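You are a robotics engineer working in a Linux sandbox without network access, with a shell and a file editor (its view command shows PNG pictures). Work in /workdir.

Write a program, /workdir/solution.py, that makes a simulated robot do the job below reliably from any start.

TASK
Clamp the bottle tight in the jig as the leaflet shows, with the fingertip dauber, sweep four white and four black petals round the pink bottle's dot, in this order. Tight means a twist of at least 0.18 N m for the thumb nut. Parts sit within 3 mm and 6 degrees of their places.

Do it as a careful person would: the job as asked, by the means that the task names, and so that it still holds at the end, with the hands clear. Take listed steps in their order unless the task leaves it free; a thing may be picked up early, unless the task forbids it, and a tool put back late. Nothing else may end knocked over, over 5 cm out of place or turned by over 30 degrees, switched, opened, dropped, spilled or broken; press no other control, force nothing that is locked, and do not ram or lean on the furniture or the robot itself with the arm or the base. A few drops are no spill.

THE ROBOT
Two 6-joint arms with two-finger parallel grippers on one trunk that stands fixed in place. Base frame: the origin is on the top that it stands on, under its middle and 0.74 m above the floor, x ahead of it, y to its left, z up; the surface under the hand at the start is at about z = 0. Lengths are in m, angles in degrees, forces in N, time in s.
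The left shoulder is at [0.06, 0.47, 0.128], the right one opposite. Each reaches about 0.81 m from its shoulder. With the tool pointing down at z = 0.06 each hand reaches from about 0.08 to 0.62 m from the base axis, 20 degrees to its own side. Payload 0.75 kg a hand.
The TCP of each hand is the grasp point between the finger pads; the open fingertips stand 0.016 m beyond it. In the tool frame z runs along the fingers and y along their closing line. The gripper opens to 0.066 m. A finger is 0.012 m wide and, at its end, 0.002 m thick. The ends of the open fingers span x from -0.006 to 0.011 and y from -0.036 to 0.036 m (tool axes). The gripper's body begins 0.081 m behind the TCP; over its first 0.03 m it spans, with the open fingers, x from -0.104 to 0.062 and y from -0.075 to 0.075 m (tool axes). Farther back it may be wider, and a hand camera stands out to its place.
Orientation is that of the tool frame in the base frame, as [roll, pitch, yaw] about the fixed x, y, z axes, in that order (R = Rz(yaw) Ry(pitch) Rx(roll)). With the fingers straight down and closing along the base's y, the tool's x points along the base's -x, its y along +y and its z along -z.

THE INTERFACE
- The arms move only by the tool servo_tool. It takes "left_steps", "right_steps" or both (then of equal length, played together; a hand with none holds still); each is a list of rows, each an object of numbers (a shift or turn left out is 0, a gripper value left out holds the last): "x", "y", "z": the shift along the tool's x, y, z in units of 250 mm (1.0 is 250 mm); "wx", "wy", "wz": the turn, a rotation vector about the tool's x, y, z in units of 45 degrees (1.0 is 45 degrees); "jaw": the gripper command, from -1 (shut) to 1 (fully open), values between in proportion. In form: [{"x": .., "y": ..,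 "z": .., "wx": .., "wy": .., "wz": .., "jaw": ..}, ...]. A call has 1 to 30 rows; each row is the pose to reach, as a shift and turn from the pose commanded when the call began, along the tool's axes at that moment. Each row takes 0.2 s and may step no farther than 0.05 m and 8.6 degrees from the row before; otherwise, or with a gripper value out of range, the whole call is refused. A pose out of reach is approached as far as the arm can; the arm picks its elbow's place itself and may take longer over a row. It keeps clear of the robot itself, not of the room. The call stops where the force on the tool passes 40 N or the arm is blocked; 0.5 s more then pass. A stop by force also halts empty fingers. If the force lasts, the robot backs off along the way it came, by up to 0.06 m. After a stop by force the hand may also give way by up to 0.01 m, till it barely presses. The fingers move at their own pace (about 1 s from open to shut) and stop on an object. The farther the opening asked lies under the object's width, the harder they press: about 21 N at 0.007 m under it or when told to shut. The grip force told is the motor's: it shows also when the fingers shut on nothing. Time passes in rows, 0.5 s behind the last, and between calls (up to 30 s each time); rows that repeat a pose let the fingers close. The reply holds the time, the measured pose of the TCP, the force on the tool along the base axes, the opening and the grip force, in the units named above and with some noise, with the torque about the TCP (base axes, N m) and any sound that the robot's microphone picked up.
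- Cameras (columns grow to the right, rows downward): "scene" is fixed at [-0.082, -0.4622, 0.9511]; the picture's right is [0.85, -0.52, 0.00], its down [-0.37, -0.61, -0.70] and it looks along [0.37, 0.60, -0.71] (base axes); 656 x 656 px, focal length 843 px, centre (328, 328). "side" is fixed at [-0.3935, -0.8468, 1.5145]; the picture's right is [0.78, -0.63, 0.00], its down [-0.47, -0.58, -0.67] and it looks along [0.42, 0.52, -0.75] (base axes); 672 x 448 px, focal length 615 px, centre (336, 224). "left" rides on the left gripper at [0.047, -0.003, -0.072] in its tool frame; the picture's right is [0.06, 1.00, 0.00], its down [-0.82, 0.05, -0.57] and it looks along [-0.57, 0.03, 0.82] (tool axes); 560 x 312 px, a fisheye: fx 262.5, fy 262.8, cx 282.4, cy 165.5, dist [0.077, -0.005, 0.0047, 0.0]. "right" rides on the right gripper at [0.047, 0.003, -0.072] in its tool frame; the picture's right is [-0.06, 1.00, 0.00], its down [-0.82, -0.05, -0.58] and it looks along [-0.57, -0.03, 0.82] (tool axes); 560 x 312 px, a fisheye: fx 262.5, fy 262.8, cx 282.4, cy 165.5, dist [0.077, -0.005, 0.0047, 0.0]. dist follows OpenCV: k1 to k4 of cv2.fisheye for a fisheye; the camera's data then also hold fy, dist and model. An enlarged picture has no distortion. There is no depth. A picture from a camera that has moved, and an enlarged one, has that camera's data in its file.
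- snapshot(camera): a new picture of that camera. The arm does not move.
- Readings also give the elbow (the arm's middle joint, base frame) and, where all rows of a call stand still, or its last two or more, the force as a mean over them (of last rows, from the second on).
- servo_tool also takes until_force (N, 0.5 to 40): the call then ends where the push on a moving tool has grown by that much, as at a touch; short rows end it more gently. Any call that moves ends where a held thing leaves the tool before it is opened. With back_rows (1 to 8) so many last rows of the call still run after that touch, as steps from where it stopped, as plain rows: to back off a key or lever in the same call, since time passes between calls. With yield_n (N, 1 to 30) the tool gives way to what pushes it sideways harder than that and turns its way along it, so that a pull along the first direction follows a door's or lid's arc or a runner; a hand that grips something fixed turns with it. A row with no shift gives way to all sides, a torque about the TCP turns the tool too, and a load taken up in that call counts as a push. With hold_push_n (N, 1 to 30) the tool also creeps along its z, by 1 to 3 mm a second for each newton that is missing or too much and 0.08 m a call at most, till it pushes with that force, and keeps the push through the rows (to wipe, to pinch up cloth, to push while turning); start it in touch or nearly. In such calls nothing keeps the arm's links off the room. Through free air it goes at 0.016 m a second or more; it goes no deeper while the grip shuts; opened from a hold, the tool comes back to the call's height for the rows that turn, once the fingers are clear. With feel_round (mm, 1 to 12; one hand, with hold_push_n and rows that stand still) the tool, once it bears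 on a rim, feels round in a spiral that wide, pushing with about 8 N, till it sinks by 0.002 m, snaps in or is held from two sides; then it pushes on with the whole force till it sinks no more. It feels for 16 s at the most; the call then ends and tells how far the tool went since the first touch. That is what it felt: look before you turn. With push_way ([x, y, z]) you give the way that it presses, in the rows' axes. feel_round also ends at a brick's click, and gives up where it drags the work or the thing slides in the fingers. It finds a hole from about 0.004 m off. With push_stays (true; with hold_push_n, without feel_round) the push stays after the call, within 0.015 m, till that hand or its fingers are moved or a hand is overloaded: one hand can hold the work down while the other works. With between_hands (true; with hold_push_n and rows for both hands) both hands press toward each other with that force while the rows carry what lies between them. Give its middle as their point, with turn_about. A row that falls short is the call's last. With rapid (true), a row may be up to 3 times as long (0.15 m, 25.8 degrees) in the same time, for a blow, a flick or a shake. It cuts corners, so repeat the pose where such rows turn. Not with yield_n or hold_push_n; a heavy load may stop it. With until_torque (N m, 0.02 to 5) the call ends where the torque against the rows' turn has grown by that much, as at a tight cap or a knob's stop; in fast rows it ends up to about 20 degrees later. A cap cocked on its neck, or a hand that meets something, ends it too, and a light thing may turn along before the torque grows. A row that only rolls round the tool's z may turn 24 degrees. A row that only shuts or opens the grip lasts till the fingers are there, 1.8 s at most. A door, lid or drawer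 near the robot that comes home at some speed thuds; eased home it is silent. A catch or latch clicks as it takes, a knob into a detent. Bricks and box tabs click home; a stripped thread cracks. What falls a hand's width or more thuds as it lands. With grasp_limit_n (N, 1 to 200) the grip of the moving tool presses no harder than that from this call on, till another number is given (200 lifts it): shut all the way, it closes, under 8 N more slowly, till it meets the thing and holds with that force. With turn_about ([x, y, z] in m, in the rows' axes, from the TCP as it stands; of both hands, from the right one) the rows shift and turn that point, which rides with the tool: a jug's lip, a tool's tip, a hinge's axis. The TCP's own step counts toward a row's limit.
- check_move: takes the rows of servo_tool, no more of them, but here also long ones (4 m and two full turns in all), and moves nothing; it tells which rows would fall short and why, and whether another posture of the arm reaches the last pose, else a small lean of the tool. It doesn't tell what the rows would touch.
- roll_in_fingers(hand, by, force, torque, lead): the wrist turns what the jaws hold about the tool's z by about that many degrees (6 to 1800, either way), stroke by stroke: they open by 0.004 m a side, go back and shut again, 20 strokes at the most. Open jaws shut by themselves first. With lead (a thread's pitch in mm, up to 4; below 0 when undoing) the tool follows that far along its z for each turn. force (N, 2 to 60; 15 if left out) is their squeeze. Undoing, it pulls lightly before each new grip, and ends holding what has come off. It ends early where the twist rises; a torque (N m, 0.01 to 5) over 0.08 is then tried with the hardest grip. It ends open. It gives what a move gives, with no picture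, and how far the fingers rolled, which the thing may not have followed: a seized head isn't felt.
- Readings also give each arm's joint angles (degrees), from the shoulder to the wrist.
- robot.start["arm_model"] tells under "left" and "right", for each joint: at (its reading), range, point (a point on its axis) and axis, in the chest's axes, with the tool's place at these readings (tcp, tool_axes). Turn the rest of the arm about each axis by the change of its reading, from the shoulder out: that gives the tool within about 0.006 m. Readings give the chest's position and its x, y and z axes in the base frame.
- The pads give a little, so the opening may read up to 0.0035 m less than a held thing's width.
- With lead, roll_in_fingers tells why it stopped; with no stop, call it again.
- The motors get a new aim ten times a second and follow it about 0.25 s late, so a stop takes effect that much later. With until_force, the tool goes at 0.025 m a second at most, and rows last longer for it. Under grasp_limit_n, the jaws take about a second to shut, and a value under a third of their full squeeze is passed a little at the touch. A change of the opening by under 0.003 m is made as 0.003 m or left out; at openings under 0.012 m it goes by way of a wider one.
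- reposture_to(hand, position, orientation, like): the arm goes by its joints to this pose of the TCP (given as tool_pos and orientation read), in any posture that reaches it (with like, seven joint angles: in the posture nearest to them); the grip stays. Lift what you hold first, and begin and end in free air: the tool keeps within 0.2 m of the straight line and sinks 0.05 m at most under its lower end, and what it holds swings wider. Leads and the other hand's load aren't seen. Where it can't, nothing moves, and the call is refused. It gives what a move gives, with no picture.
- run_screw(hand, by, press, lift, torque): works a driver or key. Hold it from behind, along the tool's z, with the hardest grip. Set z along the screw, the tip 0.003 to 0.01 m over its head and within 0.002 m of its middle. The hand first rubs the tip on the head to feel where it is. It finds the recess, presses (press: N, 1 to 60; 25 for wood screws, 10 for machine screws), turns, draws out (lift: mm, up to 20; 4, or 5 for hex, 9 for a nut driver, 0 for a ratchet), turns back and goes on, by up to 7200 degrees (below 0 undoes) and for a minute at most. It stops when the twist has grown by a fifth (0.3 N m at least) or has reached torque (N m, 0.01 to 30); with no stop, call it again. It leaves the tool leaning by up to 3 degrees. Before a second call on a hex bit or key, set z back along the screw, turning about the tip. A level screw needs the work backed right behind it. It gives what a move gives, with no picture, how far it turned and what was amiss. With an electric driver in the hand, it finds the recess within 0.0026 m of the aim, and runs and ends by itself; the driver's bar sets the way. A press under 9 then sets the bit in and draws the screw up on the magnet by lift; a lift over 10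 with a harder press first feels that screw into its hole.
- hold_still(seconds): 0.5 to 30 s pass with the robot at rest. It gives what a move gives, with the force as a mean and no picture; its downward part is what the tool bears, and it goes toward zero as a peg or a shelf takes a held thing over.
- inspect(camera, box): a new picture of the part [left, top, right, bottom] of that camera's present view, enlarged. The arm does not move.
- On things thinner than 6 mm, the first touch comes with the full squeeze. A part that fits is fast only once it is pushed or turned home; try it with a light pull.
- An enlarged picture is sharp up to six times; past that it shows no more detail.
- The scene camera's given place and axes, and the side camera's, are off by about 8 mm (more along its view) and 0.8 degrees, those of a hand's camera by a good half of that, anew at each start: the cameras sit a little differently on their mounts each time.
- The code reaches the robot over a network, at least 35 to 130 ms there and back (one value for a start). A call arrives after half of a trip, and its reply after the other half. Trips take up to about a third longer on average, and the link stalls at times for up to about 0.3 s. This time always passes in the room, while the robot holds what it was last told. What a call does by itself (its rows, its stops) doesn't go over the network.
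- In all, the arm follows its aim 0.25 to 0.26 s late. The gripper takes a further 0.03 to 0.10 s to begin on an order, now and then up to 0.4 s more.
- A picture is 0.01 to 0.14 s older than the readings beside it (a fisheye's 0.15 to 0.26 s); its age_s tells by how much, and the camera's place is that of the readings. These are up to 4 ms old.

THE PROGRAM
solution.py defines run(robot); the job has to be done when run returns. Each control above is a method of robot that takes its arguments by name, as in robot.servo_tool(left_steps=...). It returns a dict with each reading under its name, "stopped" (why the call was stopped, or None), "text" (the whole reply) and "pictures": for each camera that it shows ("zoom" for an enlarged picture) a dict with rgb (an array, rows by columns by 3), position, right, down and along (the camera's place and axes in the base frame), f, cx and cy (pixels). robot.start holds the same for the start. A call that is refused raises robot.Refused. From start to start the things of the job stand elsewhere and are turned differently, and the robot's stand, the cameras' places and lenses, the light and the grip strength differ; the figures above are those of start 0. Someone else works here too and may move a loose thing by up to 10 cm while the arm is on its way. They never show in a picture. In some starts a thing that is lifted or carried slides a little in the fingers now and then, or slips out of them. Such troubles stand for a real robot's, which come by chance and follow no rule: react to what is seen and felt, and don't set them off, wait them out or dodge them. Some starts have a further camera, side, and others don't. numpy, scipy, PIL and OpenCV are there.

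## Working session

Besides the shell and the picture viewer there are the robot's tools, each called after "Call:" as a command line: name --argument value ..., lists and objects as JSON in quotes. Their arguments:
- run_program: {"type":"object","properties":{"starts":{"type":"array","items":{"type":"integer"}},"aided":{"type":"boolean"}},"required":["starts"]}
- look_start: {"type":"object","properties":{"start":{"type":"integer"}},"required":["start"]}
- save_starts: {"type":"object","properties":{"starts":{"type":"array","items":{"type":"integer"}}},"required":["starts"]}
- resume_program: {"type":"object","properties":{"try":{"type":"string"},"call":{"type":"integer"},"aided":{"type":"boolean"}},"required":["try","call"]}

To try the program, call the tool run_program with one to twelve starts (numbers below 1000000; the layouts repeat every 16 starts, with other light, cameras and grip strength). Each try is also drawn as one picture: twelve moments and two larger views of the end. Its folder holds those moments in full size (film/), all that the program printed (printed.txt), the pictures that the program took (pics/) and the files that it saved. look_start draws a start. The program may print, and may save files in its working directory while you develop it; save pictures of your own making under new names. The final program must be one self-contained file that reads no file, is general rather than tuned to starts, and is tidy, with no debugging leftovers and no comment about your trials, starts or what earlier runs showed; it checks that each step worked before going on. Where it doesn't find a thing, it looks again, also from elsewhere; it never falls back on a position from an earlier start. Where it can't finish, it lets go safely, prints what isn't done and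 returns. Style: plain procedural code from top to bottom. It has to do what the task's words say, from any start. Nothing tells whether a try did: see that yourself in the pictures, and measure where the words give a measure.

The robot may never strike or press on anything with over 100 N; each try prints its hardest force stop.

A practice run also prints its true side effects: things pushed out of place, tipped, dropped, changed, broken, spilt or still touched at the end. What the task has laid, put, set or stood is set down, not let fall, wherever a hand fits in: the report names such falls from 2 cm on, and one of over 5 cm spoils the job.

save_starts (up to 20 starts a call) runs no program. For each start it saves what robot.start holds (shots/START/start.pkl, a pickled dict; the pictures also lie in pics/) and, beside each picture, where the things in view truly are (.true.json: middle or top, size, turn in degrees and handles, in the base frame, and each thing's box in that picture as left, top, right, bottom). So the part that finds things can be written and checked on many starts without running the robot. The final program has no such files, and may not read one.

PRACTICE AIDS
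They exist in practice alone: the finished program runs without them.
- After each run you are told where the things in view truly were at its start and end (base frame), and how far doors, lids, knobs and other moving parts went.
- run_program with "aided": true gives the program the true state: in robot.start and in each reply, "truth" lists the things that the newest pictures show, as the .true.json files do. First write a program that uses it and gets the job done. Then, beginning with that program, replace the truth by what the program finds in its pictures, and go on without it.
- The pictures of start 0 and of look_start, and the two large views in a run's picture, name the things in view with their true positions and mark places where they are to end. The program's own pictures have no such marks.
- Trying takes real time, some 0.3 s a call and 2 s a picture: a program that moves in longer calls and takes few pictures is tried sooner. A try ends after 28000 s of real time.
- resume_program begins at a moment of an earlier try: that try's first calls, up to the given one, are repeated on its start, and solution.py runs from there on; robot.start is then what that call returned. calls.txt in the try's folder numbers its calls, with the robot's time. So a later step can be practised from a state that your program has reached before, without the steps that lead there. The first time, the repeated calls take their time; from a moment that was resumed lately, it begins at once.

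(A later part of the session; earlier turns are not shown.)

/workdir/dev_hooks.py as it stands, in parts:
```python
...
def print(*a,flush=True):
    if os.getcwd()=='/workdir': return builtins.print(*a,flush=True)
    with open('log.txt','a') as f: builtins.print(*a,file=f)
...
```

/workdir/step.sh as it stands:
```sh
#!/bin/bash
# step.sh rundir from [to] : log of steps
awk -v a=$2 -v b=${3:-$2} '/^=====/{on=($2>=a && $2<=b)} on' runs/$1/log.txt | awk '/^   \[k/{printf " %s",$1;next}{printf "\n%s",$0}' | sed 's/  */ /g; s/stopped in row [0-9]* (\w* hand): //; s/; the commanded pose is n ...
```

```bash
cd /workdir; grep -h "^eased\|^pushed\|^seen" runs/041_start*/log.txt | head -0; for s in 0 1 2 3 4 5 6 7 8 9 10 11; do echo "## $s"; grep "^=====\|^eased\|^pushed\|^seen\|^SEATED" runs/041_start$s/log.txt | grep -v "calibrate\|look_round\|go_home\|find_\|fasten\|paint" | sed 's/  */ /g; s/attempt/a/; s/ call.*//' | tr '\n' ' ' | sed 's/=====/\n/g' | cut -c1-330; echo; done
```

```text
## 0

 7 fit_part saddle (0, -105, 6.0) 12 a 0 eased 35 [-0.59 0.47 0.83 0.32 0.06 -0.15] seen [-0.99 0.55 0.37 0.05 0.15 -0.11] SEATED saddle [-0.37 0.28 0.49 -0.09 -0.1 0.07] 
 8 fit_part saddle (0, -15, 6.0) 12 a 0 eased 24 [ 0. 0.33 0.75 0.08 -0.03 0.15] seen [ 0.18 -0.04 0.71 -0.54 -0.17 -0.08] SEATED saddle [-1.54 -0.57 -1.29 -0.2 0.62 -0.3 ] 
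 9 fit_part end stop (0, -154, 6.0) 12 a 0 eased 25 [ 1.39 1.9 6.95 0.89 0.59 -0.41] pushed [ 1.29 1.9 6.95 0.89 0.59 -0.41] seen [ 1.67 0.83 1.48 -0.34 -1.71 -0.64] SEATED end stop [0.74 0.52 2.05 0.41 0.04 0.88] 
 10 fit_part end stop (0, 154, 6.0) 12 a 0 eased 77 [ 2.38 -0.32 -28.77 0.46 0.67 0.66] seen [ 1.68 0.67 -27.55 0.87 -0.19 0.96] 
 11 fit_part end stop (0, 154, 6.0) 12 a 1 SEATED end stop [ 0.98 0.24 1.64 0.21 -0.27 0.41] 
 12 fit_part neck rest (0, 90, 18.0) 105 a 0 eased 88 [ 1.76 -0.53 -21.89 -1.06 -1.09 0.44] seen [0.6 0.66 0.64 0.22 0.1 0.72] SEATED neck rest [-0.27 0.94 0.18 0.26 -0.05 0.13] 
 13 fit_bottle a 0 pushed [-1.47 0.72 1.55 0.37 0.65 -0.11] 47.300000000000004 
 14 fit_part clamp bar (0, 90, 92) 31 a 0 eased 36 [-1.25 -0.48 -0.46 0.64 0.67 -0.04] seen [-0.88 -0.36 0.54 0.01 -0.24 0.34] SEATED clamp bar [-0.78 -0.45 0.31 0.06 -0.3 0.28] 
 15 fit_part thumb nut (-36, 90, 113) 10 a 0 eased 22 [-0.13 0.44 1.07 -0.08 -0.09 0.02] seen [-0.59 0.32 0.34 -0.07 2.59 0.07] SEATED thumb nut [ 0.26 -0.11 2.21 -0.15 0.34 0. ] 
 17 fit_part thumb nut (36, 90, 113) 10 a 0 eased 30 [-0.16 -0.34 2.57 -0.15 0.58 0.14] pushed [-0.16 -0.34 2.57 -0.15 0.58 0.14] seen [-0.05 -0.32 2.58 -0.34 0.86 0.08] SEATED thumb nut [-0.33 -0.08 4. 0.18 0.09 0. ] 
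 18 fit_part thumb nut (36, 90, 113) 10 a 1 SEATED thumb nut [-0.2 -0.06 0.9 -0.01 0.11 -0. ] 
 31 put_dauber_back a 0 eased 55 [-2.29 -0.3 14.63 0.04 0.43 -0.11] eased 49 [-2.09 -0.53 0.51 -0.21 0.72 0.2 ] 
 END 

## 1

 7 fit_part saddle (0, -105, 6.0) 12 a 0 eased 23 [ 0.18 0.23 1.06 0.34 0. -0.08] seen [-0.06 -0.2 0.08 -0.13 0.02 -0.25] SEATED saddle [-0.79 -0.36 -0.93 -0.03 0.69 -0.52] 
 8 fit_part saddle (0, -15, 6.0) 12 a 0 eased 26 [-0.66 1.08 0.79 0.35 -0. -0.03] seen [-1.45 0.61 -0.42 0.28 -0.07 -0.21] SEATED saddle [-0.64 0.47 -0.28 0.03 -0.18 -0.08] 
 9 fit_part end stop (0, -154, 6.0) 12 a 0 eased 7 [ 0.05 0.14 0.96 -0.1 0.09 -0.07] seen [ 0.56 0.02 2.01 -0.21 0.56 0.49] SEATED end stop [-0.01 0.29 0. 0.24 -0.3 0.03] 
 10 fit_part end stop (0, 154, 6.0) 12 a 0 eased 58 [-5.84 0.35 -7.94 0.95 1.58 0.93] seen [0.8 0.9 7.1 0.96 8.52 0.22] 
 11 fit_part end stop (0, 154, 6.0) 12 a 1 eased 50 [ 0.55 1.1 -27.26 0.92 0.65 0.48] seen [ 0.13 1.03 -24.39 0.26 -0.35 -0.66] SEATED end stop [ 0.47 0.29 1.83 0.01 -0.13 0.66] 
 12 fit_part neck rest (0, 90, 18.0) 105 a 0 eased 66 [-1.18 0.18 -0.33 0.01 0.35 0.26] seen [-0.78 0.62 0.24 -0.21 0.1 0.15] SEATED neck rest [-0.46 0.5 0.28 -0.13 -0.19 0.08] 
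 13 fit_bottle a 0 pushed [-2.03 0.38 1.55 0.16 0.68 0.13] 47.300000000000004 
 14 fit_part clamp bar (0, 90, 92) 31 a 0 eased 26 [-1.15 0.6 -0.27 1.13 1.03 0.08] seen [-0.71 0.83 0.2 0.83 -0.8 -0.22] SEATED clamp bar [-0.75 0.59 0.16 0.06 -0.71 -0.21] 
 15 fit_part thumb nut (-36, 90, 113) 10 a 0 eased 17 [-0.41 0.36 0.83 -0.11 0.3 0.21] seen [-0.87 0.33 0.98 0.03 3.98 0.21] SEATED thumb nut [ 0.01 0.12 1.52 -0.05 0.23 0. ] 
 17 fit_part thumb nut (36, 90, 113) 10 a 0 eased 44 [-2.39 -0.08 -3.98 -0.58 1.17 0.09] seen [-2.96 -0.08 -0.2 -0.3 -0.48 0.1 ] 
 18 fit_part thumb nut (36, 90, 113) 10 a 1 
 19 fit_part thumb nut (36, 90, 113) 10 a 2 
 20 fit_part thumb nut (36, 90, 113) 10 a 3 
 21 fit_part thumb nut (36, 90, 113) 10 a 4 
 22 fit_part thumb nut (36, 90, 113) 10 a 5 
 END 

## 2

 7 fit_part saddle (0, -105, 6.0) 12 a 0 eased 29 [-0.08 0.63 0.16 0.27 0.06 -0.22] seen [-0.24 0.52 0.31 -0.31 0.06 -0.1 ] SEATED saddle [-0.52 0.36 -0.57 0.19 0.17 -0.04] 
 8 fit_part saddle (0, -15, 6.0) 12 a 0 eased 19 [-0.3 -0.66 0.47 -0.28 0.06 0.3 ] seen [-1.06 -0.11 0.25 -0.2 0.54 0.26] SEATED saddle [-0.65 -0.03 -0.39 -0.22 -0.08 0.21] 
 9 fit_part end stop (0, -154, 6.0) 12 a 0 eased 18 [-0.2 0.43 13.89 0.13 -0.06 0.2 ] seen [-3.3 -0.12 12.19 0.17 2.96 0.31] eased 14 [ 0.02 0.31 1.98 0.31 -0.01 0.41] seen [ 1.68 -0.21 2.03 -0.28 -1.45 -0.01] SEATED end stop [ 0.75 -0.18 1.59 -0.29 -0.51 -0.14] 
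 10 fit_part end stop (0, 154, 6.0) 12 a 0 eased 31 [ 0.38 -0.07 1.44 0.12 -0.19 -0.12] seen [ 0.11 -0.17 -0.37 -0.49 -0.61 -0.3 ] SEATED end stop [ 0.34 0.14 -0. 0.34 -0.37 -0.05] 
 11 fit_part neck rest (0, 90, 18.0) 105 a 0 eased 114 [ -0.84 1.08 -21.08 0.66 0.69 1.03] seen [-0.58 -0.26 0.92 0.07 1.1 0.9 ] SEATED neck rest [-0.63 0.25 0.63 0.11 -0.04 0.78] 
 12 fit_bottle a 0 pushed [-2.08 0.26 2.67 0.1 1.01 -0.29] 46.699999999999996 
 13 fit_part clamp bar (0, 90, 92) 31 a 0 eased 42 [-0.92 0.28 -9.23 0.92 0.82 0.63] seen [-0.23 0.42 9.21 -1.09 -0.88 0.34] 
 END 

## 3

 7 fit_part saddle (0, -105, 6.0) 12 a 0 eased 25 [-0.72 0.68 -0.14 0.25 0.17 -0.01] seen [-0.68 0.62 0.38 0.14 0.16 -0.01] SEATED saddle [-0.1 0.27 0.43 -0.04 -0.17 -0.17] 
 8 fit_part saddle (0, -15, 6.0) 12 a 0 eased 20 [-0.66 0.45 0.88 0.36 0.22 -0.14] seen [-0.52 0.55 0.4 0.35 -0.09 -0.2 ] SEATED saddle [-0.16 0.16 0.73 -0.27 0.05 -0.24] 
 9 fit_part end stop (0, -154, 6.0) 12 a 0 eased 11 [ 0.13 1.02 1.45 0.32 0.21 -0.07] seen [-0.08 0.63 1.64 0.09 -0.14 -0.32] SEATED end stop [ 0.19 0.16 1.36 0.09 -0.23 0.09] 
 10 fit_part end stop (0, 154, 6.0) 12 a 0 
 END 

## 4

 7 fit_part saddle (0, -105, 6.0) 12 a 0 eased 27 [ 0.16 0.71 0.81 0.33 0.08 -0.16] seen [-0.15 0.72 0.04 0.07 -0.11 -0.06] SEATED saddle [ 0.29 0.41 0.29 0.14 -0.18 -0.05] 
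 8 fit_part saddle (0, -15, 6.0) 12 a 0 eased 30 [ 0.33 -0.87 0.51 -0.35 -0.51 -0.08] seen [ 0.74 -0.58 0.58 0.06 -1.43 -0.14] SEATED saddle [-1.42 -0.21 1.69 0.19 0.85 -0.67] 
 9 fit_part end stop (0, -154, 6.0) 12 a 0 eased 15 [ 0.04 -0.22 22.99 -0.2 -0.15 -0.12] seen [ 0.22 0.32 23.79 0.05 -0.4 -0.14] eased 14 [ 0.27 0.69 1.94 0.55 0.48 -0.08] seen [-0.68 0.83 2.02 0.56 1.37 -0.26] SEATED end stop [ 0.62 -0.01 1.97 -0.14 -0.49 -0.05] 
 10 fit_part end stop (0, 154, 6.0) 12 a 0 eased 16 [-0.99 0.74 0.94 0.3 0.46 -0.14] seen [-1.25 0.52 0.48 0.1 0.16 -0.32] SEATED end stop [ 0.06 -0.01 1.13 -0.13 -0.54 -0.05] 
 11 fit_part neck rest (0, 90, 18.0) 105 a 0 eased 24 [-0.74 2.75 85.26 1.3 1.03 -0.12] pushed [-0.31 1.83 85.04 1. 0.83 -0.12] seen [ 0.53 0.52 84.63 0.18 0.48 -0.11] eased 29 [-0.78 1.89 84.78 1.2 1.19 0.06] pushed [-0.56 1.56 84.72 1.1 1.09 0.06] seen [ 0.76 0.55 84.49 0.07 0.35 -0.07] eased 32 [-1.96 1.7 84.88 1.34 1.26 -0.0
 12 fit_part neck rest (0, 90, 18.0) 105 a 1 eased 33 [-0.29 1.45 84.45 1.22 0.83 0.05] pushed [-0.19 1.25 84.45 1.22 0.83 0.05] seen [ 0.62 0.55 84.45 0.25 0.32 0.05] eased 79 [-0.91 0.43 -0.23 0.19 0.51 -0.31] seen [-0.58 0.76 0.35 0.01 0.01 -0.12] SEATED neck rest [-0.37 0.64 0.74 -0.11 0.11 -0.06] 
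 13 fit_bottle a 0 pushed [-2.46 -0.15 0.37 0.03 0.83 -0.23] 48.599999999999994 
 14 fit_part clamp bar (0, 90, 92) 31 a 0 
 15 fit_part clamp bar (0, 90, 92) 31 a 1 
 16 fit_part clamp bar (0, 90, 92) 31 a 2 
 17 fit_part clamp bar (0, 90, 92) 31 a 3 
 18 fit_part clamp bar (0, 90, 92) 31 a 4 
 19 fit_part clamp bar (0, 90, 92) 31 a 5 
 END 

## 5

 7 fit_part saddle (0, -105, 6.0) 12 a 0 eased 15 [-0.41 0.63 24.75 0.22 -0.16 0.15] seen [-0.99 1.31 25.66 0.35 -0.11 0.06] eased 20 [ 0.02 0.41 1.15 0.14 -0.13 -0. ] seen [ 0.1 0.5 0.62 0.21 -0.08 -0.04] SEATED saddle [ 0.31 0.51 0.37 0.24 -0.08 -0.05] 
 8 fit_part saddle (0, -15, 6.0) 12 a 0 eased 31 [-0.54 0.67 -0.48 0.42 0. 0.11] seen [ 0.21 0.78 0.64 0.46 -1.01 0.01] SEATED saddle [-0.02 0.34 2.49 0.04 -0.49 -0.12] 
 9 fit_part end stop (0, -154, 6.0) 12 a 0 eased 19 [-0.03 0.7 1.87 0.46 0.24 -0.11] seen [-0.54 0.68 2.03 0.4 0.73 -0.21] SEATED end stop [ 0.54 0.41 1.86 0.08 -0.31 -0.04] 
 10 fit_part end stop (0, 154, 6.0) 12 a 0 eased 20 [-0.84 0.42 1.53 0.41 0.03 0.07] seen [-0.53 0.14 1.06 0.2 -0.41 -0.13] SEATED end stop [-0.2 0.03 1.94 0.08 -0.21 0.13] 
 11 fit_part neck rest (0, 90, 18.0) 105 a 0 eased 71 [-0.49 0.18 0.24 -0.15 -0.03 0.31] seen [-0.88 0.42 0.5 -0.14 -0.16 0.27] SEATED neck rest [-0.81 0.49 0.69 0.01 0.19 0.23] 
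 12 fit_bottle a 0 pushed [-1.23 0.15 0.68 0.21 0.31 -0.7 ] 47.5 
 13 fit_part clamp bar (0, 90, 92) 31 a 0 eased 25 [-0.97 0. 0.43 0.42 0.33 0.22] seen [-0.79 0.24 1.01 0.81 -0.19 0.35] SEATED clamp bar [-0.81 -0.06 0.93 0.02 -0.32 0.35] 
 14 fit_part thumb nut (-36, 90, 113) 10 a 0 eased 23 [ 0.11 -0.05 3.22 -0.29 0.93 -0.04] pushed [ 0.11 -0.12 3.25 -0.29 0.83 0.05] seen [-0.36 0.16 0.79 -0.19 1.22 0.13] SEATED thumb nut [-0.04 0.12 1.46 -0.08 0.26 0. ] 
 16 fit_part thumb nut (36, 90, 113) 10 a 0 eased 23 [ 0.02 0.26 2.65 -0.01 0.22 -0.07] pushed [ 0.02 0.25 2.65 -0.01 0.22 -0.17] seen [-0.01 -0.32 2.68 -0.05 0.56 -0.14] SEATED thumb nut [-0.24 -0.35 3.67 -0.02 -0.02 0. ] 
 17 fit_part thumb nut (36, 90, 113) 10 a 1 SEATED thumb nut [ 0.13 -0.38 2.03 -0.01 0.09 -0. ] eased 59 [-2.45 -1.37 2.07 -0.11 1.48 0.26] 
 END 

## 6

 7 fit_part saddle (0, -105, 6.0) 12 a 0 eased 22 [-0.53 2.19 17.12 0.36 0.1 -0.01] seen [-0.65 1.96 17.18 0.35 0.11 0.03] eased 12 [-1.17 0.38 17.78 0.26 0.13 0. ] seen [-0.99 0.81 18.15 0.4 0.02 -0.05] eased 18 [ 1.07 1.05 24.59 0.12 -0.03 -0.19] seen [ 0.89 1.18 24.68 0.01 0.02 -0.31] eased 22 [-0.24 1.23 1.48 0.2 0.16 -0.03]
 8 fit_part saddle (0, -15, 6.0) 12 a 0 eased 46 [ 0.55 0.9 2.94 0.26 -0.15 -0.09] pushed [ 0.63 0.25 3. 0.06 -0.24 -0.06] seen [ 1.65 -0.11 1.47 0.47 -0.56 0.2 ] SEATED saddle [ 0.68 0.59 0.59 0.2 -0.21 -0.06] 
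 9 fit_part end stop (0, -154, 6.0) 12 a 0 eased 16 [-0.64 1.23 2.05 0.67 0.15 -0.03] pushed [-0.74 1.23 2.04 0.67 0.15 -0.03] seen [-0.26 0.89 2.26 0.35 -0.58 -0.05] SEATED end stop [ 0.21 0.7 2.22 0.2 -0.01 0.45] 
 10 fit_part end stop (0, 154, 6.0) 12 a 0 eased 16 [-0.99 0.83 2.05 0.11 0.29 0.18] pushed [-0.04 -0.16 2.37 -0.2 0.11 0.07] seen [ 1.37 0.2 1.31 0.28 -0.96 0.21] SEATED end stop [ 1.32 -0.19 3.52 -0.15 0.19 1.51] 
 11 fit_part end stop (0, 154, 6.0) 12 a 1 SEATED end stop [-0.75 -0.91 -0.21 -0.01 -0.14 -0.7 ] 
 12 fit_part neck rest (0, 90, 18.0) 105 a 0 eased 86 [-0.39 0.98 0.82 0.19 -0.17 0.21] seen [-0.84 -0.07 0.46 0.05 -0.32 0.37] SEATED neck rest [-0.88 -0.01 0.57 0.06 0.13 0.14] 
 13 fit_bottle a 0 pushed [-1.98 0.24 1.19 0.17 0.77 -0.21] 49.0 
 14 fit_part clamp bar (0, 90, 92) 31 a 0 eased 28 [-0.14 0.42 1.49 0.36 0.28 -0.17] seen [-0.48 0.11 0.68 0.45 -0.33 0.02] SEATED clamp bar [-0.67 -0. 0.77 0.07 -0.35 0.17] 
 15 fit_part thumb nut (-36, 90, 113) 10 a 0 eased 30 [-0.2 -0.27 1.19 0. 0.01 -0.08] seen [-0.43 -0.2 1.24 0.16 -2.02 -0.08] SEATED thumb nut [-0.22 -0.82 1.11 -0.02 -0.09 -0. ] 
 17 fit_part thumb nut (36, 90, 113) 10 a 0 eased 14 [ 0.28 -0.14 1.34 0.29 0.87 -0.04] seen [-0.42 -0.02 1.46 0.03 2.4 -0.1 ] SEATED thumb nut [-0.19 -0.03 2.17 0.03 0.29 0. ] 
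 30 put_dauber_back a 0 eased 46 [-2.72 0.85 0.26 0.3 0.48 -0.04] 
 END 

## 7

 7 fit_part saddle (0, -105, 6.0) 12 a 0 eased 20 [ 0.64 -0.46 16.9 0.04 -0.1 0.17] seen [ 1.18 -0.29 17.23 0.21 -0.18 0.13] eased 26 [ 0.35 0.55 0.81 -0.22 -0.44 -0.03] seen [-0.18 0.66 0.62 -0.29 -0.06 -0.01] SEATED saddle [-0.22 0.49 -0.04 0.23 0.07 -0.1 ] 
 8 fit_part saddle (0, -15, 6.0) 12 a 0 eased 26 [-0.25 1.03 0.63 0.06 0.12 -0.13] seen [-0.65 0.58 0.11 -0.5 0.06 -0.11] SEATED saddle [-0.59 0.33 -0.53 0.22 0.06 -0.09] 
 9 fit_part end stop (0, -154, 6.0) 12 a 0 eased 38 [-1.02 0.63 10.93 0.23 -0. 0.07] seen [-5.03 0.51 11.67 0.32 4.48 0.19] eased 25 [ 0.22 0.21 13. -0.02 -0.11 -0.21] seen [ 1.21 -1.17 13.7 -1.7 -1.11 -0.04] eased 23 [-0.75 -0.64 21.29 0.02 0.05 -0.03] seen [-0.69 -0.09 21.35 0.55 -0.17 0.01] eased 14 [ 0.68 0.96 1.36 0.28 -0.3
 10 fit_part end stop (0, 154, 6.0) 12 a 0 
 11 fit_part end stop (0, 154, 6.0) 12 a 1 
 12 fit_part end stop (0, 154, 6.0) 12 a 2 eased 39 [ 1.8 -0.44 -7.12 -0.9 -1.21 -0.22] seen [ 1.92 0.26 -6.32 -0.91 -0.79 -2.23] SEATED end stop [-7.92 0.2 6.66 -0.25 -2.1 1.32] 
 13 fit_part end stop (0, 154, 6.0) 12 a 3 eased 22 [-0.66 1.06 1.51 0.24 0.34 0.12] seen [-0.25 -0.21 0.53 -0.82 -0.52 0.26] SEATED end stop [-0.4 0.08 0.56 0.34 -0.09 0.39] 
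 14 fit_part neck rest (0, 90, 18.0) 105 a 0 eased 9 [ -0.24 0.24 110.64 -0.26 -0.19 -0.03] seen [ 0.05 0.11 110.75 -0.11 -0.23 0.06] 
 15 fit_part neck rest (0, 90, 18.0) 105 a 1 eased 67 [ 0.87 -1.8 -0.61 -0.58 -0.74 -0.35] seen [ 0.29 -4.73 0.26 -2.75 0.07 -0.45] eased 64 [ 0.95 -1.64 0.42 -0.26 -0.21 -0.21] seen [ 0.94 -0.78 0.83 0.15 -0.2 -0.32] SEATED neck rest [ 1.22 0.06 0.79 0.39 -0.32 -0.39] 
 16 fit_bottle a 0 pushed [-0.92 -0.54 0.97 0.14 0.59 -0.11] 47.4 
 17 fit_part clamp bar (0, 90, 92) 31 a 0 
 18 fit_part clamp bar (0, 90, 92) 31 a 1 eased 43 [ 2.14 -1.2 -7.1 -1.22 -1.1 -0.01] seen [-0.32 -0.98 0.4 -1.03 -0.22 0.11] SEATED clamp bar [-0.51 -0.21 0.92 -0.12 -0.42 0.53] 
 19 fit_part thumb nut (-36, 90, 113) 10 a 0 eased 29 [-1.05 0.3 0.66 0.05 0.5 -0. ] seen [-0.89 -0.1 0.58 0.12 -2.26 0.07] SEATED thumb nut [-1.03 -0.21 0.61 0.11 -0.01 0. ] 
 21 fit_part thumb nut (36, 90, 113) 10 a 0 eased 34 [-0.19 0.1 -0.57 -0.03 0.41 0.31] seen [-0.22 0.07 -0.43 0.04 -2.54 0.31] SEATED thumb nut [-0.47 -0.28 0.12 -0. 0.12 -0. ] 
 END 

## 8

 7 fit_part saddle (0, -105, 6.0) 12 a 0 eased 18 [ 0.18 0.8 0.68 0.28 0.14 -0.01] seen [-0.49 0.67 0.3 0.13 0.18 -0.11] SEATED saddle [ 0.23 0.71 0.47 0.38 -0.14 -0.01] 
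 8 fit_part saddle (0, -15, 6.0) 12 a 0 eased 26 [-0.55 0.9 0.95 0. 0.14 -0.22] seen [-0.42 0.56 0.6 -0.42 -0.16 -0.12] SEATED saddle [-0.61 0.41 0.65 0.25 0.25 -0.05] 
 9 fit_part end stop (0, -154, 6.0) 12 a 0 eased 19 [ 0.05 0.85 2.07 0.39 0.17 -0.17] pushed [ 0.11 1.08 2.07 0.5 0.16 -0.16] seen [ 0.89 0.86 1.82 0.35 -1.11 -0.31] SEATED end stop [ 0.15 0.91 1.25 0.64 -0.24 -0.14] 
 10 fit_part end stop (0, 154, 6.0) 12 a 0 eased 20 [-1.29 0.73 0.97 0.46 0.45 -0.08] seen [-0.33 0.8 1.44 0.29 -0.59 -0.23] SEATED end stop [-0.33 0.35 1.28 0.09 -0.28 0.01] 
 11 fit_part neck rest (0, 90, 18.0) 105 a 0 eased 64 [-0.67 0.84 0.1 0.63 0.31 0.06] seen [-1.06 0.27 0.37 -0.07 0.06 0.27] SEATED neck rest [-1.05 0.34 0.38 0.01 0.22 0.28] 
 12 fit_bottle a 0 pushed [-2.2 0.18 0.95 -0.02 0.52 0.11] 47.4 
 13 fit_part clamp bar (0, 90, 92) 31 a 0 eased 28 [ 0.33 -1.09 9.59 -0.55 -0.39 0.07] pushed [ 0.39 -1.03 9.61 -0.36 -0.3 0.01] seen [ 0.55 -0.87 10.29 0.1 -0.01 -0.22] eased 39 [ 0.9 -1.18 10.16 -0.62 -0.59 0.29] pushed [ 0.8 -0.92 10.16 -0.51 -0.6 0.26] seen [ 0.37 -0.79 10.25 -1.01 0.1 0.06] eased 41 [ 0.32 -0.92 -0.28 -0.39
 14 fit_part thumb nut (-36, 90, 113) 10 a 0 eased 15 [-0.86 -0.29 -0.26 -0.13 0.42 -0.02] seen [-1.3 -0.07 -0.4 -0. -1.97 0.07] SEATED thumb nut [-2.1 -0.04 -1.4 0.06 -0.52 0. ] 
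 16 fit_part thumb nut (36, 90, 113) 10 a 0 eased 18 [-0.58 -0.74 1.81 -0.74 0.09 0.36] seen [ 0.11 -0.53 2.35 -0.71 -0.59 0.31] SEATED thumb nut [-0.6 0.06 3.91 0.07 0.04 0. ] 
 17 fit_part thumb nut (36, 90, 113) 10 a 1 SEATED thumb nut [-0.51 -0.11 0.34 0.03 -0.01 0. ] 
 32 put_dauber_back a 0 eased 39 [-2.33 -0.03 -0.16 0.02 0.87 0.12] 
 END 

## 9

 7 fit_part saddle (0, -105, 6.0) 12 a 0 eased 19 [-0.58 0.67 0.91 0.06 -0.19 0.01] seen [-0.58 0.62 0.3 0.12 0.06 0.07] SEATED saddle [ 0.07 0.37 0.27 0.57 -0.14 0.06] 
 8 fit_part saddle (0, -15, 6.0) 12 a 0 eased 18 [-0.33 0.07 0.21 -0.05 0.08 0.05] seen [-1.05 -0.33 -0.98 -0.42 0.06 -0.07] SEATED saddle [-0.29 0.42 -0.56 0.36 -0.05 0.01] 
 9 fit_part end stop (0, -154, 6.0) 12 a 0 eased 16 [ 0.96 -0.43 22. -0.33 -0.17 0.03] seen [ 0.71 0.42 22.79 0.05 -0.03 0.32] eased 15 [ 0.32 0.44 1.31 0.5 0.22 -0.04] seen [-0.04 0.89 1.59 0.69 0.44 0.03] SEATED end stop [-0. 0.51 0.18 0.18 -0.25 0.25] 
 10 fit_part end stop (0, 154, 6.0) 12 a 0 eased 24 [-0.88 0.42 0.43 0.29 0.07 0.16] seen [ 0.27 0.71 0.08 0.46 -1.22 -0.23] SEATED end stop [-0.51 0.2 0.28 0.01 -0.31 0.25] 
 11 fit_part neck rest (0, 90, 18.0) 105 a 0 
 12 fit_part neck rest (0, 90, 18.0) 105 a 1 
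 END 

## 10

 7 fit_part saddle (0, -105, 6.0) 12 a 0 eased 16 [-0.41 0.64 1.33 0.63 0.39 -0.1 ] seen [-0.92 0.68 0.57 0.42 0.47 -0.08] SEATED saddle [-0.66 0.64 0.02 0.35 0.14 -0.14] 
 8 fit_part saddle (0, -15, 6.0) 12 a 0 eased 10 [-1.46 0.23 23.09 0.06 -0.06 0.08] seen [-0.05 0.31 23.83 0.01 -1.74 0.1 ] eased 15 [-0.97 0.45 20.16 0.21 0.16 0.12] seen [-0.92 0.48 20.35 0.08 0.36 0.11] eased 22 [-0.48 0.84 1.33 0.52 0.14 -0.02] seen [ 0.05 0.62 0.93 -0.16 -0.56 -0.01] SEATED saddle [-0.14 0.47 0.12 0.11 -0.2
 9 fit_part end stop (0, -154, 6.0) 12 a 0 eased 10 [-0.02 -0.61 25.04 -0.26 0.09 0.09] seen [ 0.13 -0.34 25.72 -0.04 -0.14 -0.11] eased 12 [ 0.06 0.85 1.78 0.43 -0.12 -0.17] seen [ 0.48 0.72 1.98 0.39 -0.46 -0.36] SEATED end stop [ 0.06 0.12 0.88 0. -0.17 0.02] 
 10 fit_part end stop (0, 154, 6.0) 12 a 0 eased 52 [ 1.09 0.14 -29.68 0.69 0.66 0.5 ] 
 11 fit_part end stop (0, 154, 6.0) 12 a 5 
 END 

## 11

 7 fit_part saddle (0, -105, 6.0) 12 a 0 eased 21 [-0.44 0.8 0.84 0.29 -0.06 -0.1 ] seen [-0.45 0.65 0.1 0.09 -0.49 -0.05] SEATED saddle [-0.65 0.58 0.29 0.35 -0.08 0.01] 
 8 fit_part saddle (0, -15, 6.0) 12 a 0 eased 34 [-0.67 0.37 0.41 0.14 0.24 -0.2 ] seen [-0.49 0.42 0.36 -0.08 -0.32 -0.14] SEATED saddle [-0.4 0.37 0.09 0.17 0.05 -0.08] 
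 9 fit_part end stop (0, -154, 6.0) 12 a 0 eased 29 [ 1.92 1. 4.64 0.04 -0.02 -0.3 ] pushed [-0.03 2.19 2.72 0.45 0.18 -0.12] seen [-0.94 0.68 1.71 -0.68 0.28 -0.43] SEATED end stop [-0.64 -0.06 0.55 -0.03 -0.09 0.13] 
 10 fit_part end stop (0, 154, 6.0) 12 a 0 eased 20 [-0.54 0.55 1.27 -0.05 0.14 -0.03] seen [ 2.37 -0.14 1.07 -0.36 -2.92 0.1 ] SEATED end stop [-0.17 -0.01 0.64 -0.17 -0.41 0.18] 
 11 fit_part neck rest (0, 90, 18.0) 105 a 0 eased 27 [-0.68 1.29 84.78 1.02 0.75 0.11] pushed [-0.62 1.12 84.68 0.81 0.66 0.1 ] seen [ 0.18 0.46 84.03 -0.2 -0.11 0.07] eased 36 [ 0.04 1.45 84.75 0.91 0.58 0.05] pushed [ 0.17 1.29 84.59 0.71 0.39 0.05] seen [ 0.39 0.21 84.2 -0.27 0.3 0.2 ] eased 28 [ 0.19 1.37 83.99 0.95 0.65 -0
 12 fit_part neck rest (0, 90, 18.0) 105 a 1 eased 74 [-0.25 0.14 0.47 0.47 0.6 -0.52] seen [ 0.3 0.09 0.26 -0.02 0.02 -0.57] SEATED neck rest [ 0.35 0.25 0.55 0.05 0.11 -0.62] 
 13 fit_bottle a 0 pushed [-2.3 0.3 1.93 0.04 0.91 0.04] 47.300000000000004 
 14 fit_part clamp bar (0, 90, 92) 31 a 0 eased 32 [0.57 0.78 0.6 1.05 0.64 0.1 ] seen [ 0.66 0.75 0.52 1.04 -0.15 0.33] SEATED clamp bar [ 0.76 0.32 0.62 -0.08 -0.31 0. ] 
 15 fit_part thumb nut (-36, 90, 113) 10 a 0 eased 27 [-0.73 -0.93 1.01 -0.13 0.96 0.09] seen [-1.04 -0.94 1.12 -0.37 3.33 0.11] SEATED thumb nut [-0.84 -0.88 0.95 0.1 -0.09 -0. ] 
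 17 fit_part thumb nut (36, 90, 113) 10 a 0 eased 22 [-0.52 0.63 -0.02 0.43 0.33 0.08] seen [-0.58 0.33 -0.38 0.2 -2.25 0.03] SEATED thumb nut [-0.9 0.24 -0.36 -0.12 -0.15 0. ] 
 30 put_dauber_back a 0 eased 51 [-2.92 -0.56 1.41 -0.39 0.75 0.02] 
 END 
```

```bash
cd /workdir; ls runs/041_start0 | head -20; ls runs/041_start0 | tail -22; sed -n 295,305p runs/041_start0/calls.txt | cut -c1-400; wc -l runs/041_start0/trace.txt; python3 - <<'E'
import numpy as np
t=np.loadtxt('runs/041_start0/trace.txt')
i=35+1+24+1+25+1
np.set_printoptions(precision=2,suppress=True,linewidth=200)
print(t[i:i+78,:3].T)
E
```

```text
calls.txt
film
film.png
k001_part.jpg
k002_part.jpg
k003_load.jpg
k004_load.jpg
k005_load.jpg
k006_both.jpg
k007_load.jpg
k008_both.jpg
k009_load.jpg
k010_both.jpg
k011_part.jpg
k012_part.jpg
k013_part.jpg
k014_load.jpg
k015_load.jpg
k016_load.jpg
k017_load.jpg
state_12.pkl
state_13.pkl
state_14.pkl
state_15.pkl
state_16.pkl
state_17.pkl
state_18.pkl
state_19.pkl
state_20.pkl
state_21.pkl
state_22.pkl
state_23.pkl
state_24.pkl
state_25.pkl
state_26.pkl
state_27.pkl
state_28.pkl
state_29.pkl
state_30.pkl
state_31.pkl
state_32.pkl
trace.txt
295 444.5 s servo_tool
296 445.3 s servo_tool
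297 446.1 s servo_tool
298 446.8 s servo_tool
299 447.6 s servo_tool
300 448.4 s servo_tool
301 449.1 s servo_tool
302 449.9 s servo_tool
303 450.7 s servo_tool
304 451.5 s servo_tool
305 452.2 s servo_tool
441 runs/041_start0/trace.txt
[[ -0.17  -0.58  -0.68  -0.65  -1.17  -1.07  -0.05   0.05  -0.07   0.91   0.78   0.77   0.57   0.56   0.55   0.55   0.68   0.98   1.23   1.45   1.45   1.65   1.63   2.51   2.51   2.34  -0.3   -1.13
   -2.08  -2.2   -2.21  -2.13  -2.13  -2.13  -2.04  -1.95  -1.97  -1.65  -1.18  -1.5   -1.95  -2.45  -3.13  -3.46  -3.69  -3.69  -3.69  -3.57  -3.61  -3.71  -3.84  -3.64  -3.56  -3.46  -3.15  -3.05
   -2.84  -1.95  -1.75  -1.44  -0.94  -0.3    0.07   0.34   0.99   1.39   1.74   2.01   1.99   2.28   2.38   2.28   2.38   2.38   1.56   1.59   0.3    0.71]
 [  0.12  -0.19   0.71   0.71   1.19   1.09   0.2    0.11   0.2   -0.8   -0.32  -0.12  -0.12   0.16   0.16   0.17   0.27   1.01   1.37   1.27   1.28   1.28   1.16   1.07   1.07   0.87  -0.2   -0.15
   -0.08   0.03  -0.08  -0.43  -0.42  -0.42  -0.32  -0.44  -0.34  -0.25  -0.25  -0.1    0.27  -0.03   0.21   0.17   0.33   0.43   0.43   0.56   0.46   0.14   0.19   0.4    0.28   0.28   0.2    0.11
    0.38   0.11   0.12   0.11   0.19   0.18   0.12  -0.02  -0.27  -0.14  -0.28  -0.13  -0.14  -0.42  -0.32  -0.32  -0.32  -0.32  -1.33  -0.43   0.11  -0.1 ]
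 [ 18.94  18.95  18.87  18.75  18.67  18.66  17.91  17.8   16.91  14.89  13.89  13.8   13.8   13.5   13.5   13.4   13.39  13.16  12.46  12.24  12.14  12.15  12.03  11.22  11.22  11.11   8.05   6.61
    4.92   4.03   3.53   2.6    2.5    2.5    2.52   2.33   2.16   1.75   0.77   0.27  -0.8   -1.83  -2.88  -3.86  -4.54  -4.64  -4.74  -4.79  -4.78  -5.09  -5.57  -5.56  -5.86  -5.96  -6.62  -6.72
   -7.02  -8.13  -8.23  -9.66 -11.09 -13.68 -15.1  -18.19 -20.09 -22.32 -24.64 -26.45 -27.45 -28.78 -28.77 -28.77 -28.77 -28.87 114.16 113.67 111.78 110.29]]
```

```bash
cd /workdir; ./step.sh 041_start2 13 | head -40; ./step.sh 041_start4 14 15 | grep -v "^jig match\|peak"
```

```text
===== 13 fit_part clamp bar (0, 90, 92) 31 attempt 0 call 520 t 671.7
grasp [ 112.87 446.33 -113.51] 9.7 180 (1, 10, 0)
way with 0 vias; gaps [20. 18.88]
clamp bar match 0.90 of 145 [ 2.51 0. 1.74 0.02 -0.19 -0.08] [k077]
clamp bar match 0.92 of 172 [-0.48 0.56 -0.88 -0.07 -0.39 0. ] [k078]
settled [-0.49 0.34 -0.76 -0.08 -0.08 0.09]
closed 18.9 33.0
load match 0.85 of 151 [-1.24 0.24 -0.72 -0.16 0.25 -0.15] [k079]
load match 0.95 of 152 [-0.01 0.07 0.33 -0.21 0.13 0.03] [k080]
load match 0.98 of 151 [-0.06 -0.11 0.16 -0.12 -0.08 -0.22] [k081]
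fetched 3.65389177928349 [ 0.17 -0.01 -0.99] [-8.08 -0.03 22.24]
way with 1 vias; gaps [15.31 20. 20. ]
load match 0.99 of 151 [ 0.05 0.07 0.11 -0.1 0.02 0.15] [k082]
jig match 0.98 of 129 [-0.32 0.21 -0.28 0.08 -0.08 0.07] [k083]
load match 0.99 of 151 [-0.06 0.01 0.12 -0.17 -0.16 -0.02] [k084]
jig match 0.98 of 129 [ 0.45 0.16 -0.03 -0.03 0.11 0.01] [k085]
eased 42 [-0.92 0.28 -9.23 0.92 0.82 0.63]
load match 0.51 of 134 [ -4.75 1.5 -4.33 -0.14 -10.54 1.99] [k086]
load match 0.98 of 122 [ 3.8 -0.36 -18.51 -2.02 1.74 -0.01] [k087]
jig match 0.96 of 150 [-0.47 -0.56 0.06 -0.02 -0.04 -0.06] [k088]
seen [-0.23 0.42 9.21 -1.09 -0.88 0.34]
load match 0.98 of 175 [-0.48 0.19 0.84 0.17 5.42 -0.07] [k089]
jig match 0.95 of 133 [-0.04 0.02 0.6 0.03 0.07 -0. ] [k090]
Trouble: the left arm the force on the tool passed its limit at 40 N (the readings are from after the stop)
load match 0.95 of 182 [-0.35 -0.07 0.45 0.75 2.85 0.01] [k091]
Trouble: the left arm the force on the tool passed its limit at 45 N (the readings are from after the stop)
load match 0.95 of 183 [-0.21 -0.25 0.13 0.57 -0.46 -0.11] [k092]
Trouble: the left arm the force on the tool passed its limit at 45 N (the readings are from after the stop)
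load match 0.93 of 183 [-0.06 -0.19 -0.15 0.4 -0.44 -0.1 ] [k093]
Trouble: the left arm the force on the tool passed its limit at 46 N (the readings are from after the stop)
load match 0.93 of 184 [-0.09 -0.13 0.01 0.37 -0.61 -0.06] [k094]
Trouble: the left arm the force on the tool passed its limit at 44 N (the readings are from after the stop)
load match 0.97 of 184 [-0.1 -0.07 0.04 0.14 -0.7 -0.07] [k095]
Trouble: the left arm the force on the tool passed its limit at 45 N (the readings are from after the stop)
Stopped: the left arm the force on the tool passed its limit at 45 N (the readings are from after the stop). Not done: clamp bar, thumb nuts, white pe
load match 0.99 of 188 [-0.06 -0. -0.18 0. -0.46 -0.09] [k096]
load match 0.98 of 188 [-0.12 -0.1 0.18 0.16 0.1 0.07] [k097]
Trouble: the left arm the force on the tool passed its limit at 50 N (the readings are from after the stop)
load match 0.91 of 188 [-0.3 -0.02 0.1 0.3 1.17 0.17] [k098]

===== 14 fit_part clamp bar (0, 90, 92) 31 attempt 0 call 686 t 860.2
grasp [ -62.02 407.08 -116.79] 23.6 180 (0, 0, 8)
clamp bar match 0.97 of 248 [ 0.29 -0.05 -1.29 0.46 0.23 -0.13] [k106]
clamp bar match 0.85 of 247 [-0.15 0.15 0.56 -0.09 -0.16 -0.07] [k107]
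settled [-0.05 -0.77 0.77 0.29 -0.03 -0.16]
closed 18.9 26.6
load match 0.90 of 184 [ 0.3 0.15 -2.92 0.73 0.41 -0.35] [k108]
load match 0.95 of 181 [ 0. -0.07 -0.18 0.48 -0.33 -0.04] [k109]
fetched 18.907431369380248 [-0. -0.12 -0.99] [-5.7 1.63 16.63]
set aside at [-178.93 127.92 0. 0. -0. 94.51]
way with 1 vias; gaps [16.69 20. 20. ]
load match 0.94 of 184 [-0.11 -0.16 0.33 0.44 -0.1 0.08] [k110]
load match 0.94 of 181 [-0.04 -0.09 0.01 0.49 0.21 -0.02] [k111]
down [-0.57 0.33 1.59 -0.23 0.37 -0.15]
grasp [-179.22 127.33 94.35] 8.9 0 (1, 10, 0)
clamp bar match 0.99 of 172 [ 0.06 0.67 -0.26 -0.02 -0.01 -0.15] [k112]
clamp bar match 0.99 of 168 [-0.09 0.25 -0.11 -0.02 0.03 0.02] [k113]
settled [ 0.67 -0.7 -0.12 -0.13 0.16 0.26]
closed 18.9 25.9
load match 0.99 of 151 [ 0.02 -0.75 -0.43 -0.4 -0.13 -0.37] [k114]
load match 0.99 of 151 [ 0.02 0. -0.15 -0.02 -0.08 0.01] [k115]
fetched 6.526683981743849 [ 0.18 -0.01 -0.98] [-8.04 0.06 21.11]
way with 1 vias; gaps [20. 20. 20.]
load match 0.99 of 151 [-0.06 0.01 0. -0.04 0.07 0.1 ] [k116]
load match 0.99 of 151 [ 0.21 -0.03 -0.29 0.14 0.2 0.04] [k118]
Trouble: the left arm the force on the tool passed its limit at 40 N (the readings are from after the stop)
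load match 0.49 of 146 [ -0.15 -1.09 -4.97 -0.67 -12.06 -0.53] [k120]
load match 0.96 of 160 [ 4.06 -0.05 -17.07 -2. 1.03 0.24] [k121]
load match 0.99 of 167 [ 0.63 0.05 0.24 -0.02 3.54 -0.05] [k122]
load match 1.00 of 169 [ 0.36 -0.02 -0.18 -0.14 1.54 0.06] [k123]
===== 15 fit_part clamp bar (0, 90, 92) 31 attempt 1 call 779 t 971.4
fetched 164.80165941649662 [ 0.07 -0.04 -1. ] [-3.7 0.09 4.78]
set aside at [-172.64 48.17 0. -0. 0. 94.51]
way with 1 vias; gaps [ 7.35 20. 20. ]
load match 0.96 of 193 [ 0.25 -0.02 -0.49 0.04 0.4 -0.16] [k124]
load match 1.00 of 167 [-0.63 0.04 0.9 0.04 -0.89 0.07] [k125]
Trouble: the left arm the force on the tool passed its limit at 44 N (the readings are from after the stop)
load match 0.99 of 167 [ 0.06 -0.12 -0.17 -0.34 0.08 -0.07] [k126]
load match 0.99 of 165 [0.03 0.16 0.05 0.17 0. 0.02] [k127]
```

```bash
cd /workdir; ./step.sh 041_start5 26 27 | head -90; 
```

```text
===== 26 paint_petal black 13.2 -50 50 attempt 0 call 1053 t 1377.1
load match 0.95 of 130 [-0.06 0.02 -0.02 -0.01 0.14 0. ] [k161]
load match 0.94 of 130 [-0. -0. -0.01 -0. 0.01 0. ] [k162]
jig match 1.00 of 5 [ 0.22 -0.2 0.26 0.12 0.03 -0.08]
 paints [(0.087, array([ 434.1, -268. ]), array([ 439.1, -219. ]))]
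leads [-4.59 -4.02 -4.29 -3.7 -4.27]
 down [0.91 0.05 3.48] [-0.89 -0.05 -0.37]
 down [ 0.56 -0.25 0.88] [-0.54 0.25 0.59]
 down [ 0.73 -0.9 -1.77] [-0.72 0.9 0.65]
 down [ 1.2 -0.15 -3.15] [-1.18 0.14 -0.63]
 down [ 2.19 0.26 -3.06] [-2.17 -0.27 -2.09]
dip [ 2.89 1.04 -3.35]
load match 0.96 of 129 [ 0.16 0.04 -0.02 -0.24 0.71 0.14] [k163]
load match 0.95 of 129 [-0.01 0. 0. -0. 0.03 0. ] [k164]
jig match 0.90 of 83 [ 0.18 -0.24 -0.52 0.03 0.01 -0.14]
tip -0.84602493 -0.13345173
leads [-9.68 -9.03 -9.72 -9.69 -9.1 ]
 down [1.64 0.4 2.33] [-1.64 -0.39 -1.77]
 r 14.5 a -50 h 2.7 extra [ 0.34 -1.48 0. ] lead [ 1.41 -11.05 -2.73]
 r 14.6 a -49 h 2.7 extra [ 0.74 -2.87 0. ] lead [ 1.99 -12.36 -3.23]
 r 14.7 a -48 h 2.7 extra [ 1.18 -4.34 0. ] lead [ 2.51 -13.85 -3.61]
 r 14.5 a -46 h 2.5 extra [ 1.62 -5.56 0. ] lead [ 2.97 -14.66 -4.23]
 r 14.5 a -46 h 2.4 extra [ 1.98 -6.97 0. ] lead [ 3.23 -16.21 -4.79]
 r 14.4 a -46 h 2.6 extra [ 2.32 -8.4 0. ] lead [ 3.51 -17.66 -5.94]
 r 14.5 a -45 h 2.4 extra [ 2.71 -9.78 0. ] lead [ 3.96 -18.97 -6.95]
 r 14.5 a -45 h 2.4 extra [ 3.14 -11.16 0. ] lead [ 4.45 -20.32 -8.53]
 r 14.8 a -43 h 2.4 extra [ 3.7 -12.46 0. ] lead [ 5.23 -21.45 -10.6 ]
 r 15.1 a -42 h 2.2 extra [ 4.39 -13.8 0. ] lead [ 6.18 -22.69 -13.06]
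 r 15.9 a -40 h 2.1 extra [ 5.45 -15.26 0. ] lead [ 7.81 -24.1 -16.25]
 r 16.5 a -39 h 2.0 extra [ 6.74 -16.75 0. ] lead [ 9.55 -25.21 -20.57]
 r 17.7 a -37 h 1.8 extra [ 8.57 -18.3 0. ] lead [ 12.24 -26.51 -26. ]
 r 18.3 a -36 h 1.5 extra [ 10.64 -19.95 0. ] lead [ 14.76 -27.7 -33.02]
 r 19.1 a -35 h 1.4 extra [ 13.03 -21.65 0. ] lead [ 17.67 -29.17 -42.26]
 r 21.1 a -43 h -7.7 extra [ 15.44 -23.64 0. ] lead [ 20.17 -31.3 -45.24]
 r 26.7 a -55 h -19.0 extra [ 17.93 -25.01 0. ] lead [ 22.83 -31.95 -47.15]
 r 59.3 a -77 h -40.8 extra [ 19.4 -24.6 0. ] lead [ 22.9 -29.19 -40.18]
 r 59.6 a -77 h -41.1 extra [ 21.91 -22.35 0. ] lead [ 27.07 -25.07 -52.43]
Trouble: the right arm the force on the tool passed its limit at 40 N (the readings are from after the stop)
load match 0.74 of 53 [-1.27 0.08 0.74 0.67 2.62 -0.42] [k165]
load match 0.89 of 46 [ 0.89 0.01 2.66 -1.18 -17.77 0.1 ] [k166]
load match 0.81 of 57 [-0.08 0.03 0.3 -0. -0.37 -0. ] [k167]
load match 0.89 of 56 [-4.55 0.37 1.16 -0.57 -7.72 -0.05] [k168]
load match 0.80 of 103 [-5.07 -1.05 -2.59 1.78 -8.7 0.37] [k169]
load match 0.93 of 94 [ -5.04 -0.84 1.33 2.06 -10.96 0.65] [k170]
load match 0.84 of 98 [-0.19 -0.09 -1.29 -0.11 0.94 0.07] [k171]
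load match 0.82 of 97 [ 0.28 -0.12 -4.58 -0.15 1.93 0.16] [k172]
===== 27 paint_petal black 13.2 -50 50 attempt 1 call 1113 t 1441.6
way with 0 vias; gaps [16.61 20. ]
load match 0.88 of 94 [ 0.33 0.05 0.07 0.06 -0.43 -0.04] [k173]
load match 0.89 of 95 [ 0.09 0.01 -0.09 0.03 -0.07 -0.01] [k174]
jig match 1.00 of 44 [-0.05 -0.16 0.04 0.06 0.01 0.02]
 paints []
load match 0.82 of 98 [-0.31 -0.07 -0.21 -0.08 0.51 0.05] [k175]
load match 0.81 of 100 [-0.09 -0.12 -2.64 -0.15 1.46 0.16] [k176]
load match 0.82 of 97 [ 0.01 0. -0.02 0. -0.01 -0. ] [k177]
load match 0.80 of 102 [ 0.13 -0.07 -2.44 -0.1 1.08 0.1 ] [k178]
jig match 0.97 of 144 [ 0.09 -0.54 -0.18 0.14 0.01 0.07]
 paints []
jig match 1.00 of 20 [-0.17 -0. -0.02 -0. -0.04 0.07]
jig match 1.00 of 15 [-0.15 -0.04 0.08 0.01 -0. 0. ]
jig match 0.97 of 230 [-0.46 -0.22 -0.15 -0.08 -0. 0.11]
jig match 0.98 of 210 [-0.23 -0.09 -0.24 0.03 0.09 0.02]
jig match 0.98 of 83 [-0.27 0.26 -0.12 -0.06 -0.05 0. ]
 paints [(0.142, array([ 434.6, -267.5]), array([ 439.6, -217.5]))]
leads [-5.63 -6.2 -6.13 -7.18 -8.38]
 down [0.11 0.61 6. ] [-0.11 -0.61 -0.91]
 down [-0.21 0.34 4.9 ] [ 0.21 -0.33 -0.91]
 down [0.59 0.74 4.8 ] [-0.59 -0.73 -1.9 ]
dip [1.03 0.99 2.66]
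Trouble: a pose is out of the right arm's reach
load match 0.84 of 99 [ 0.29 -0.06 -2.54 -0.14 1.3 0.04] [k179]
load match 0.83 of 98 [ 0.46 -0.04 -2.8 -0.11 1.21 0.06] [k180]
```

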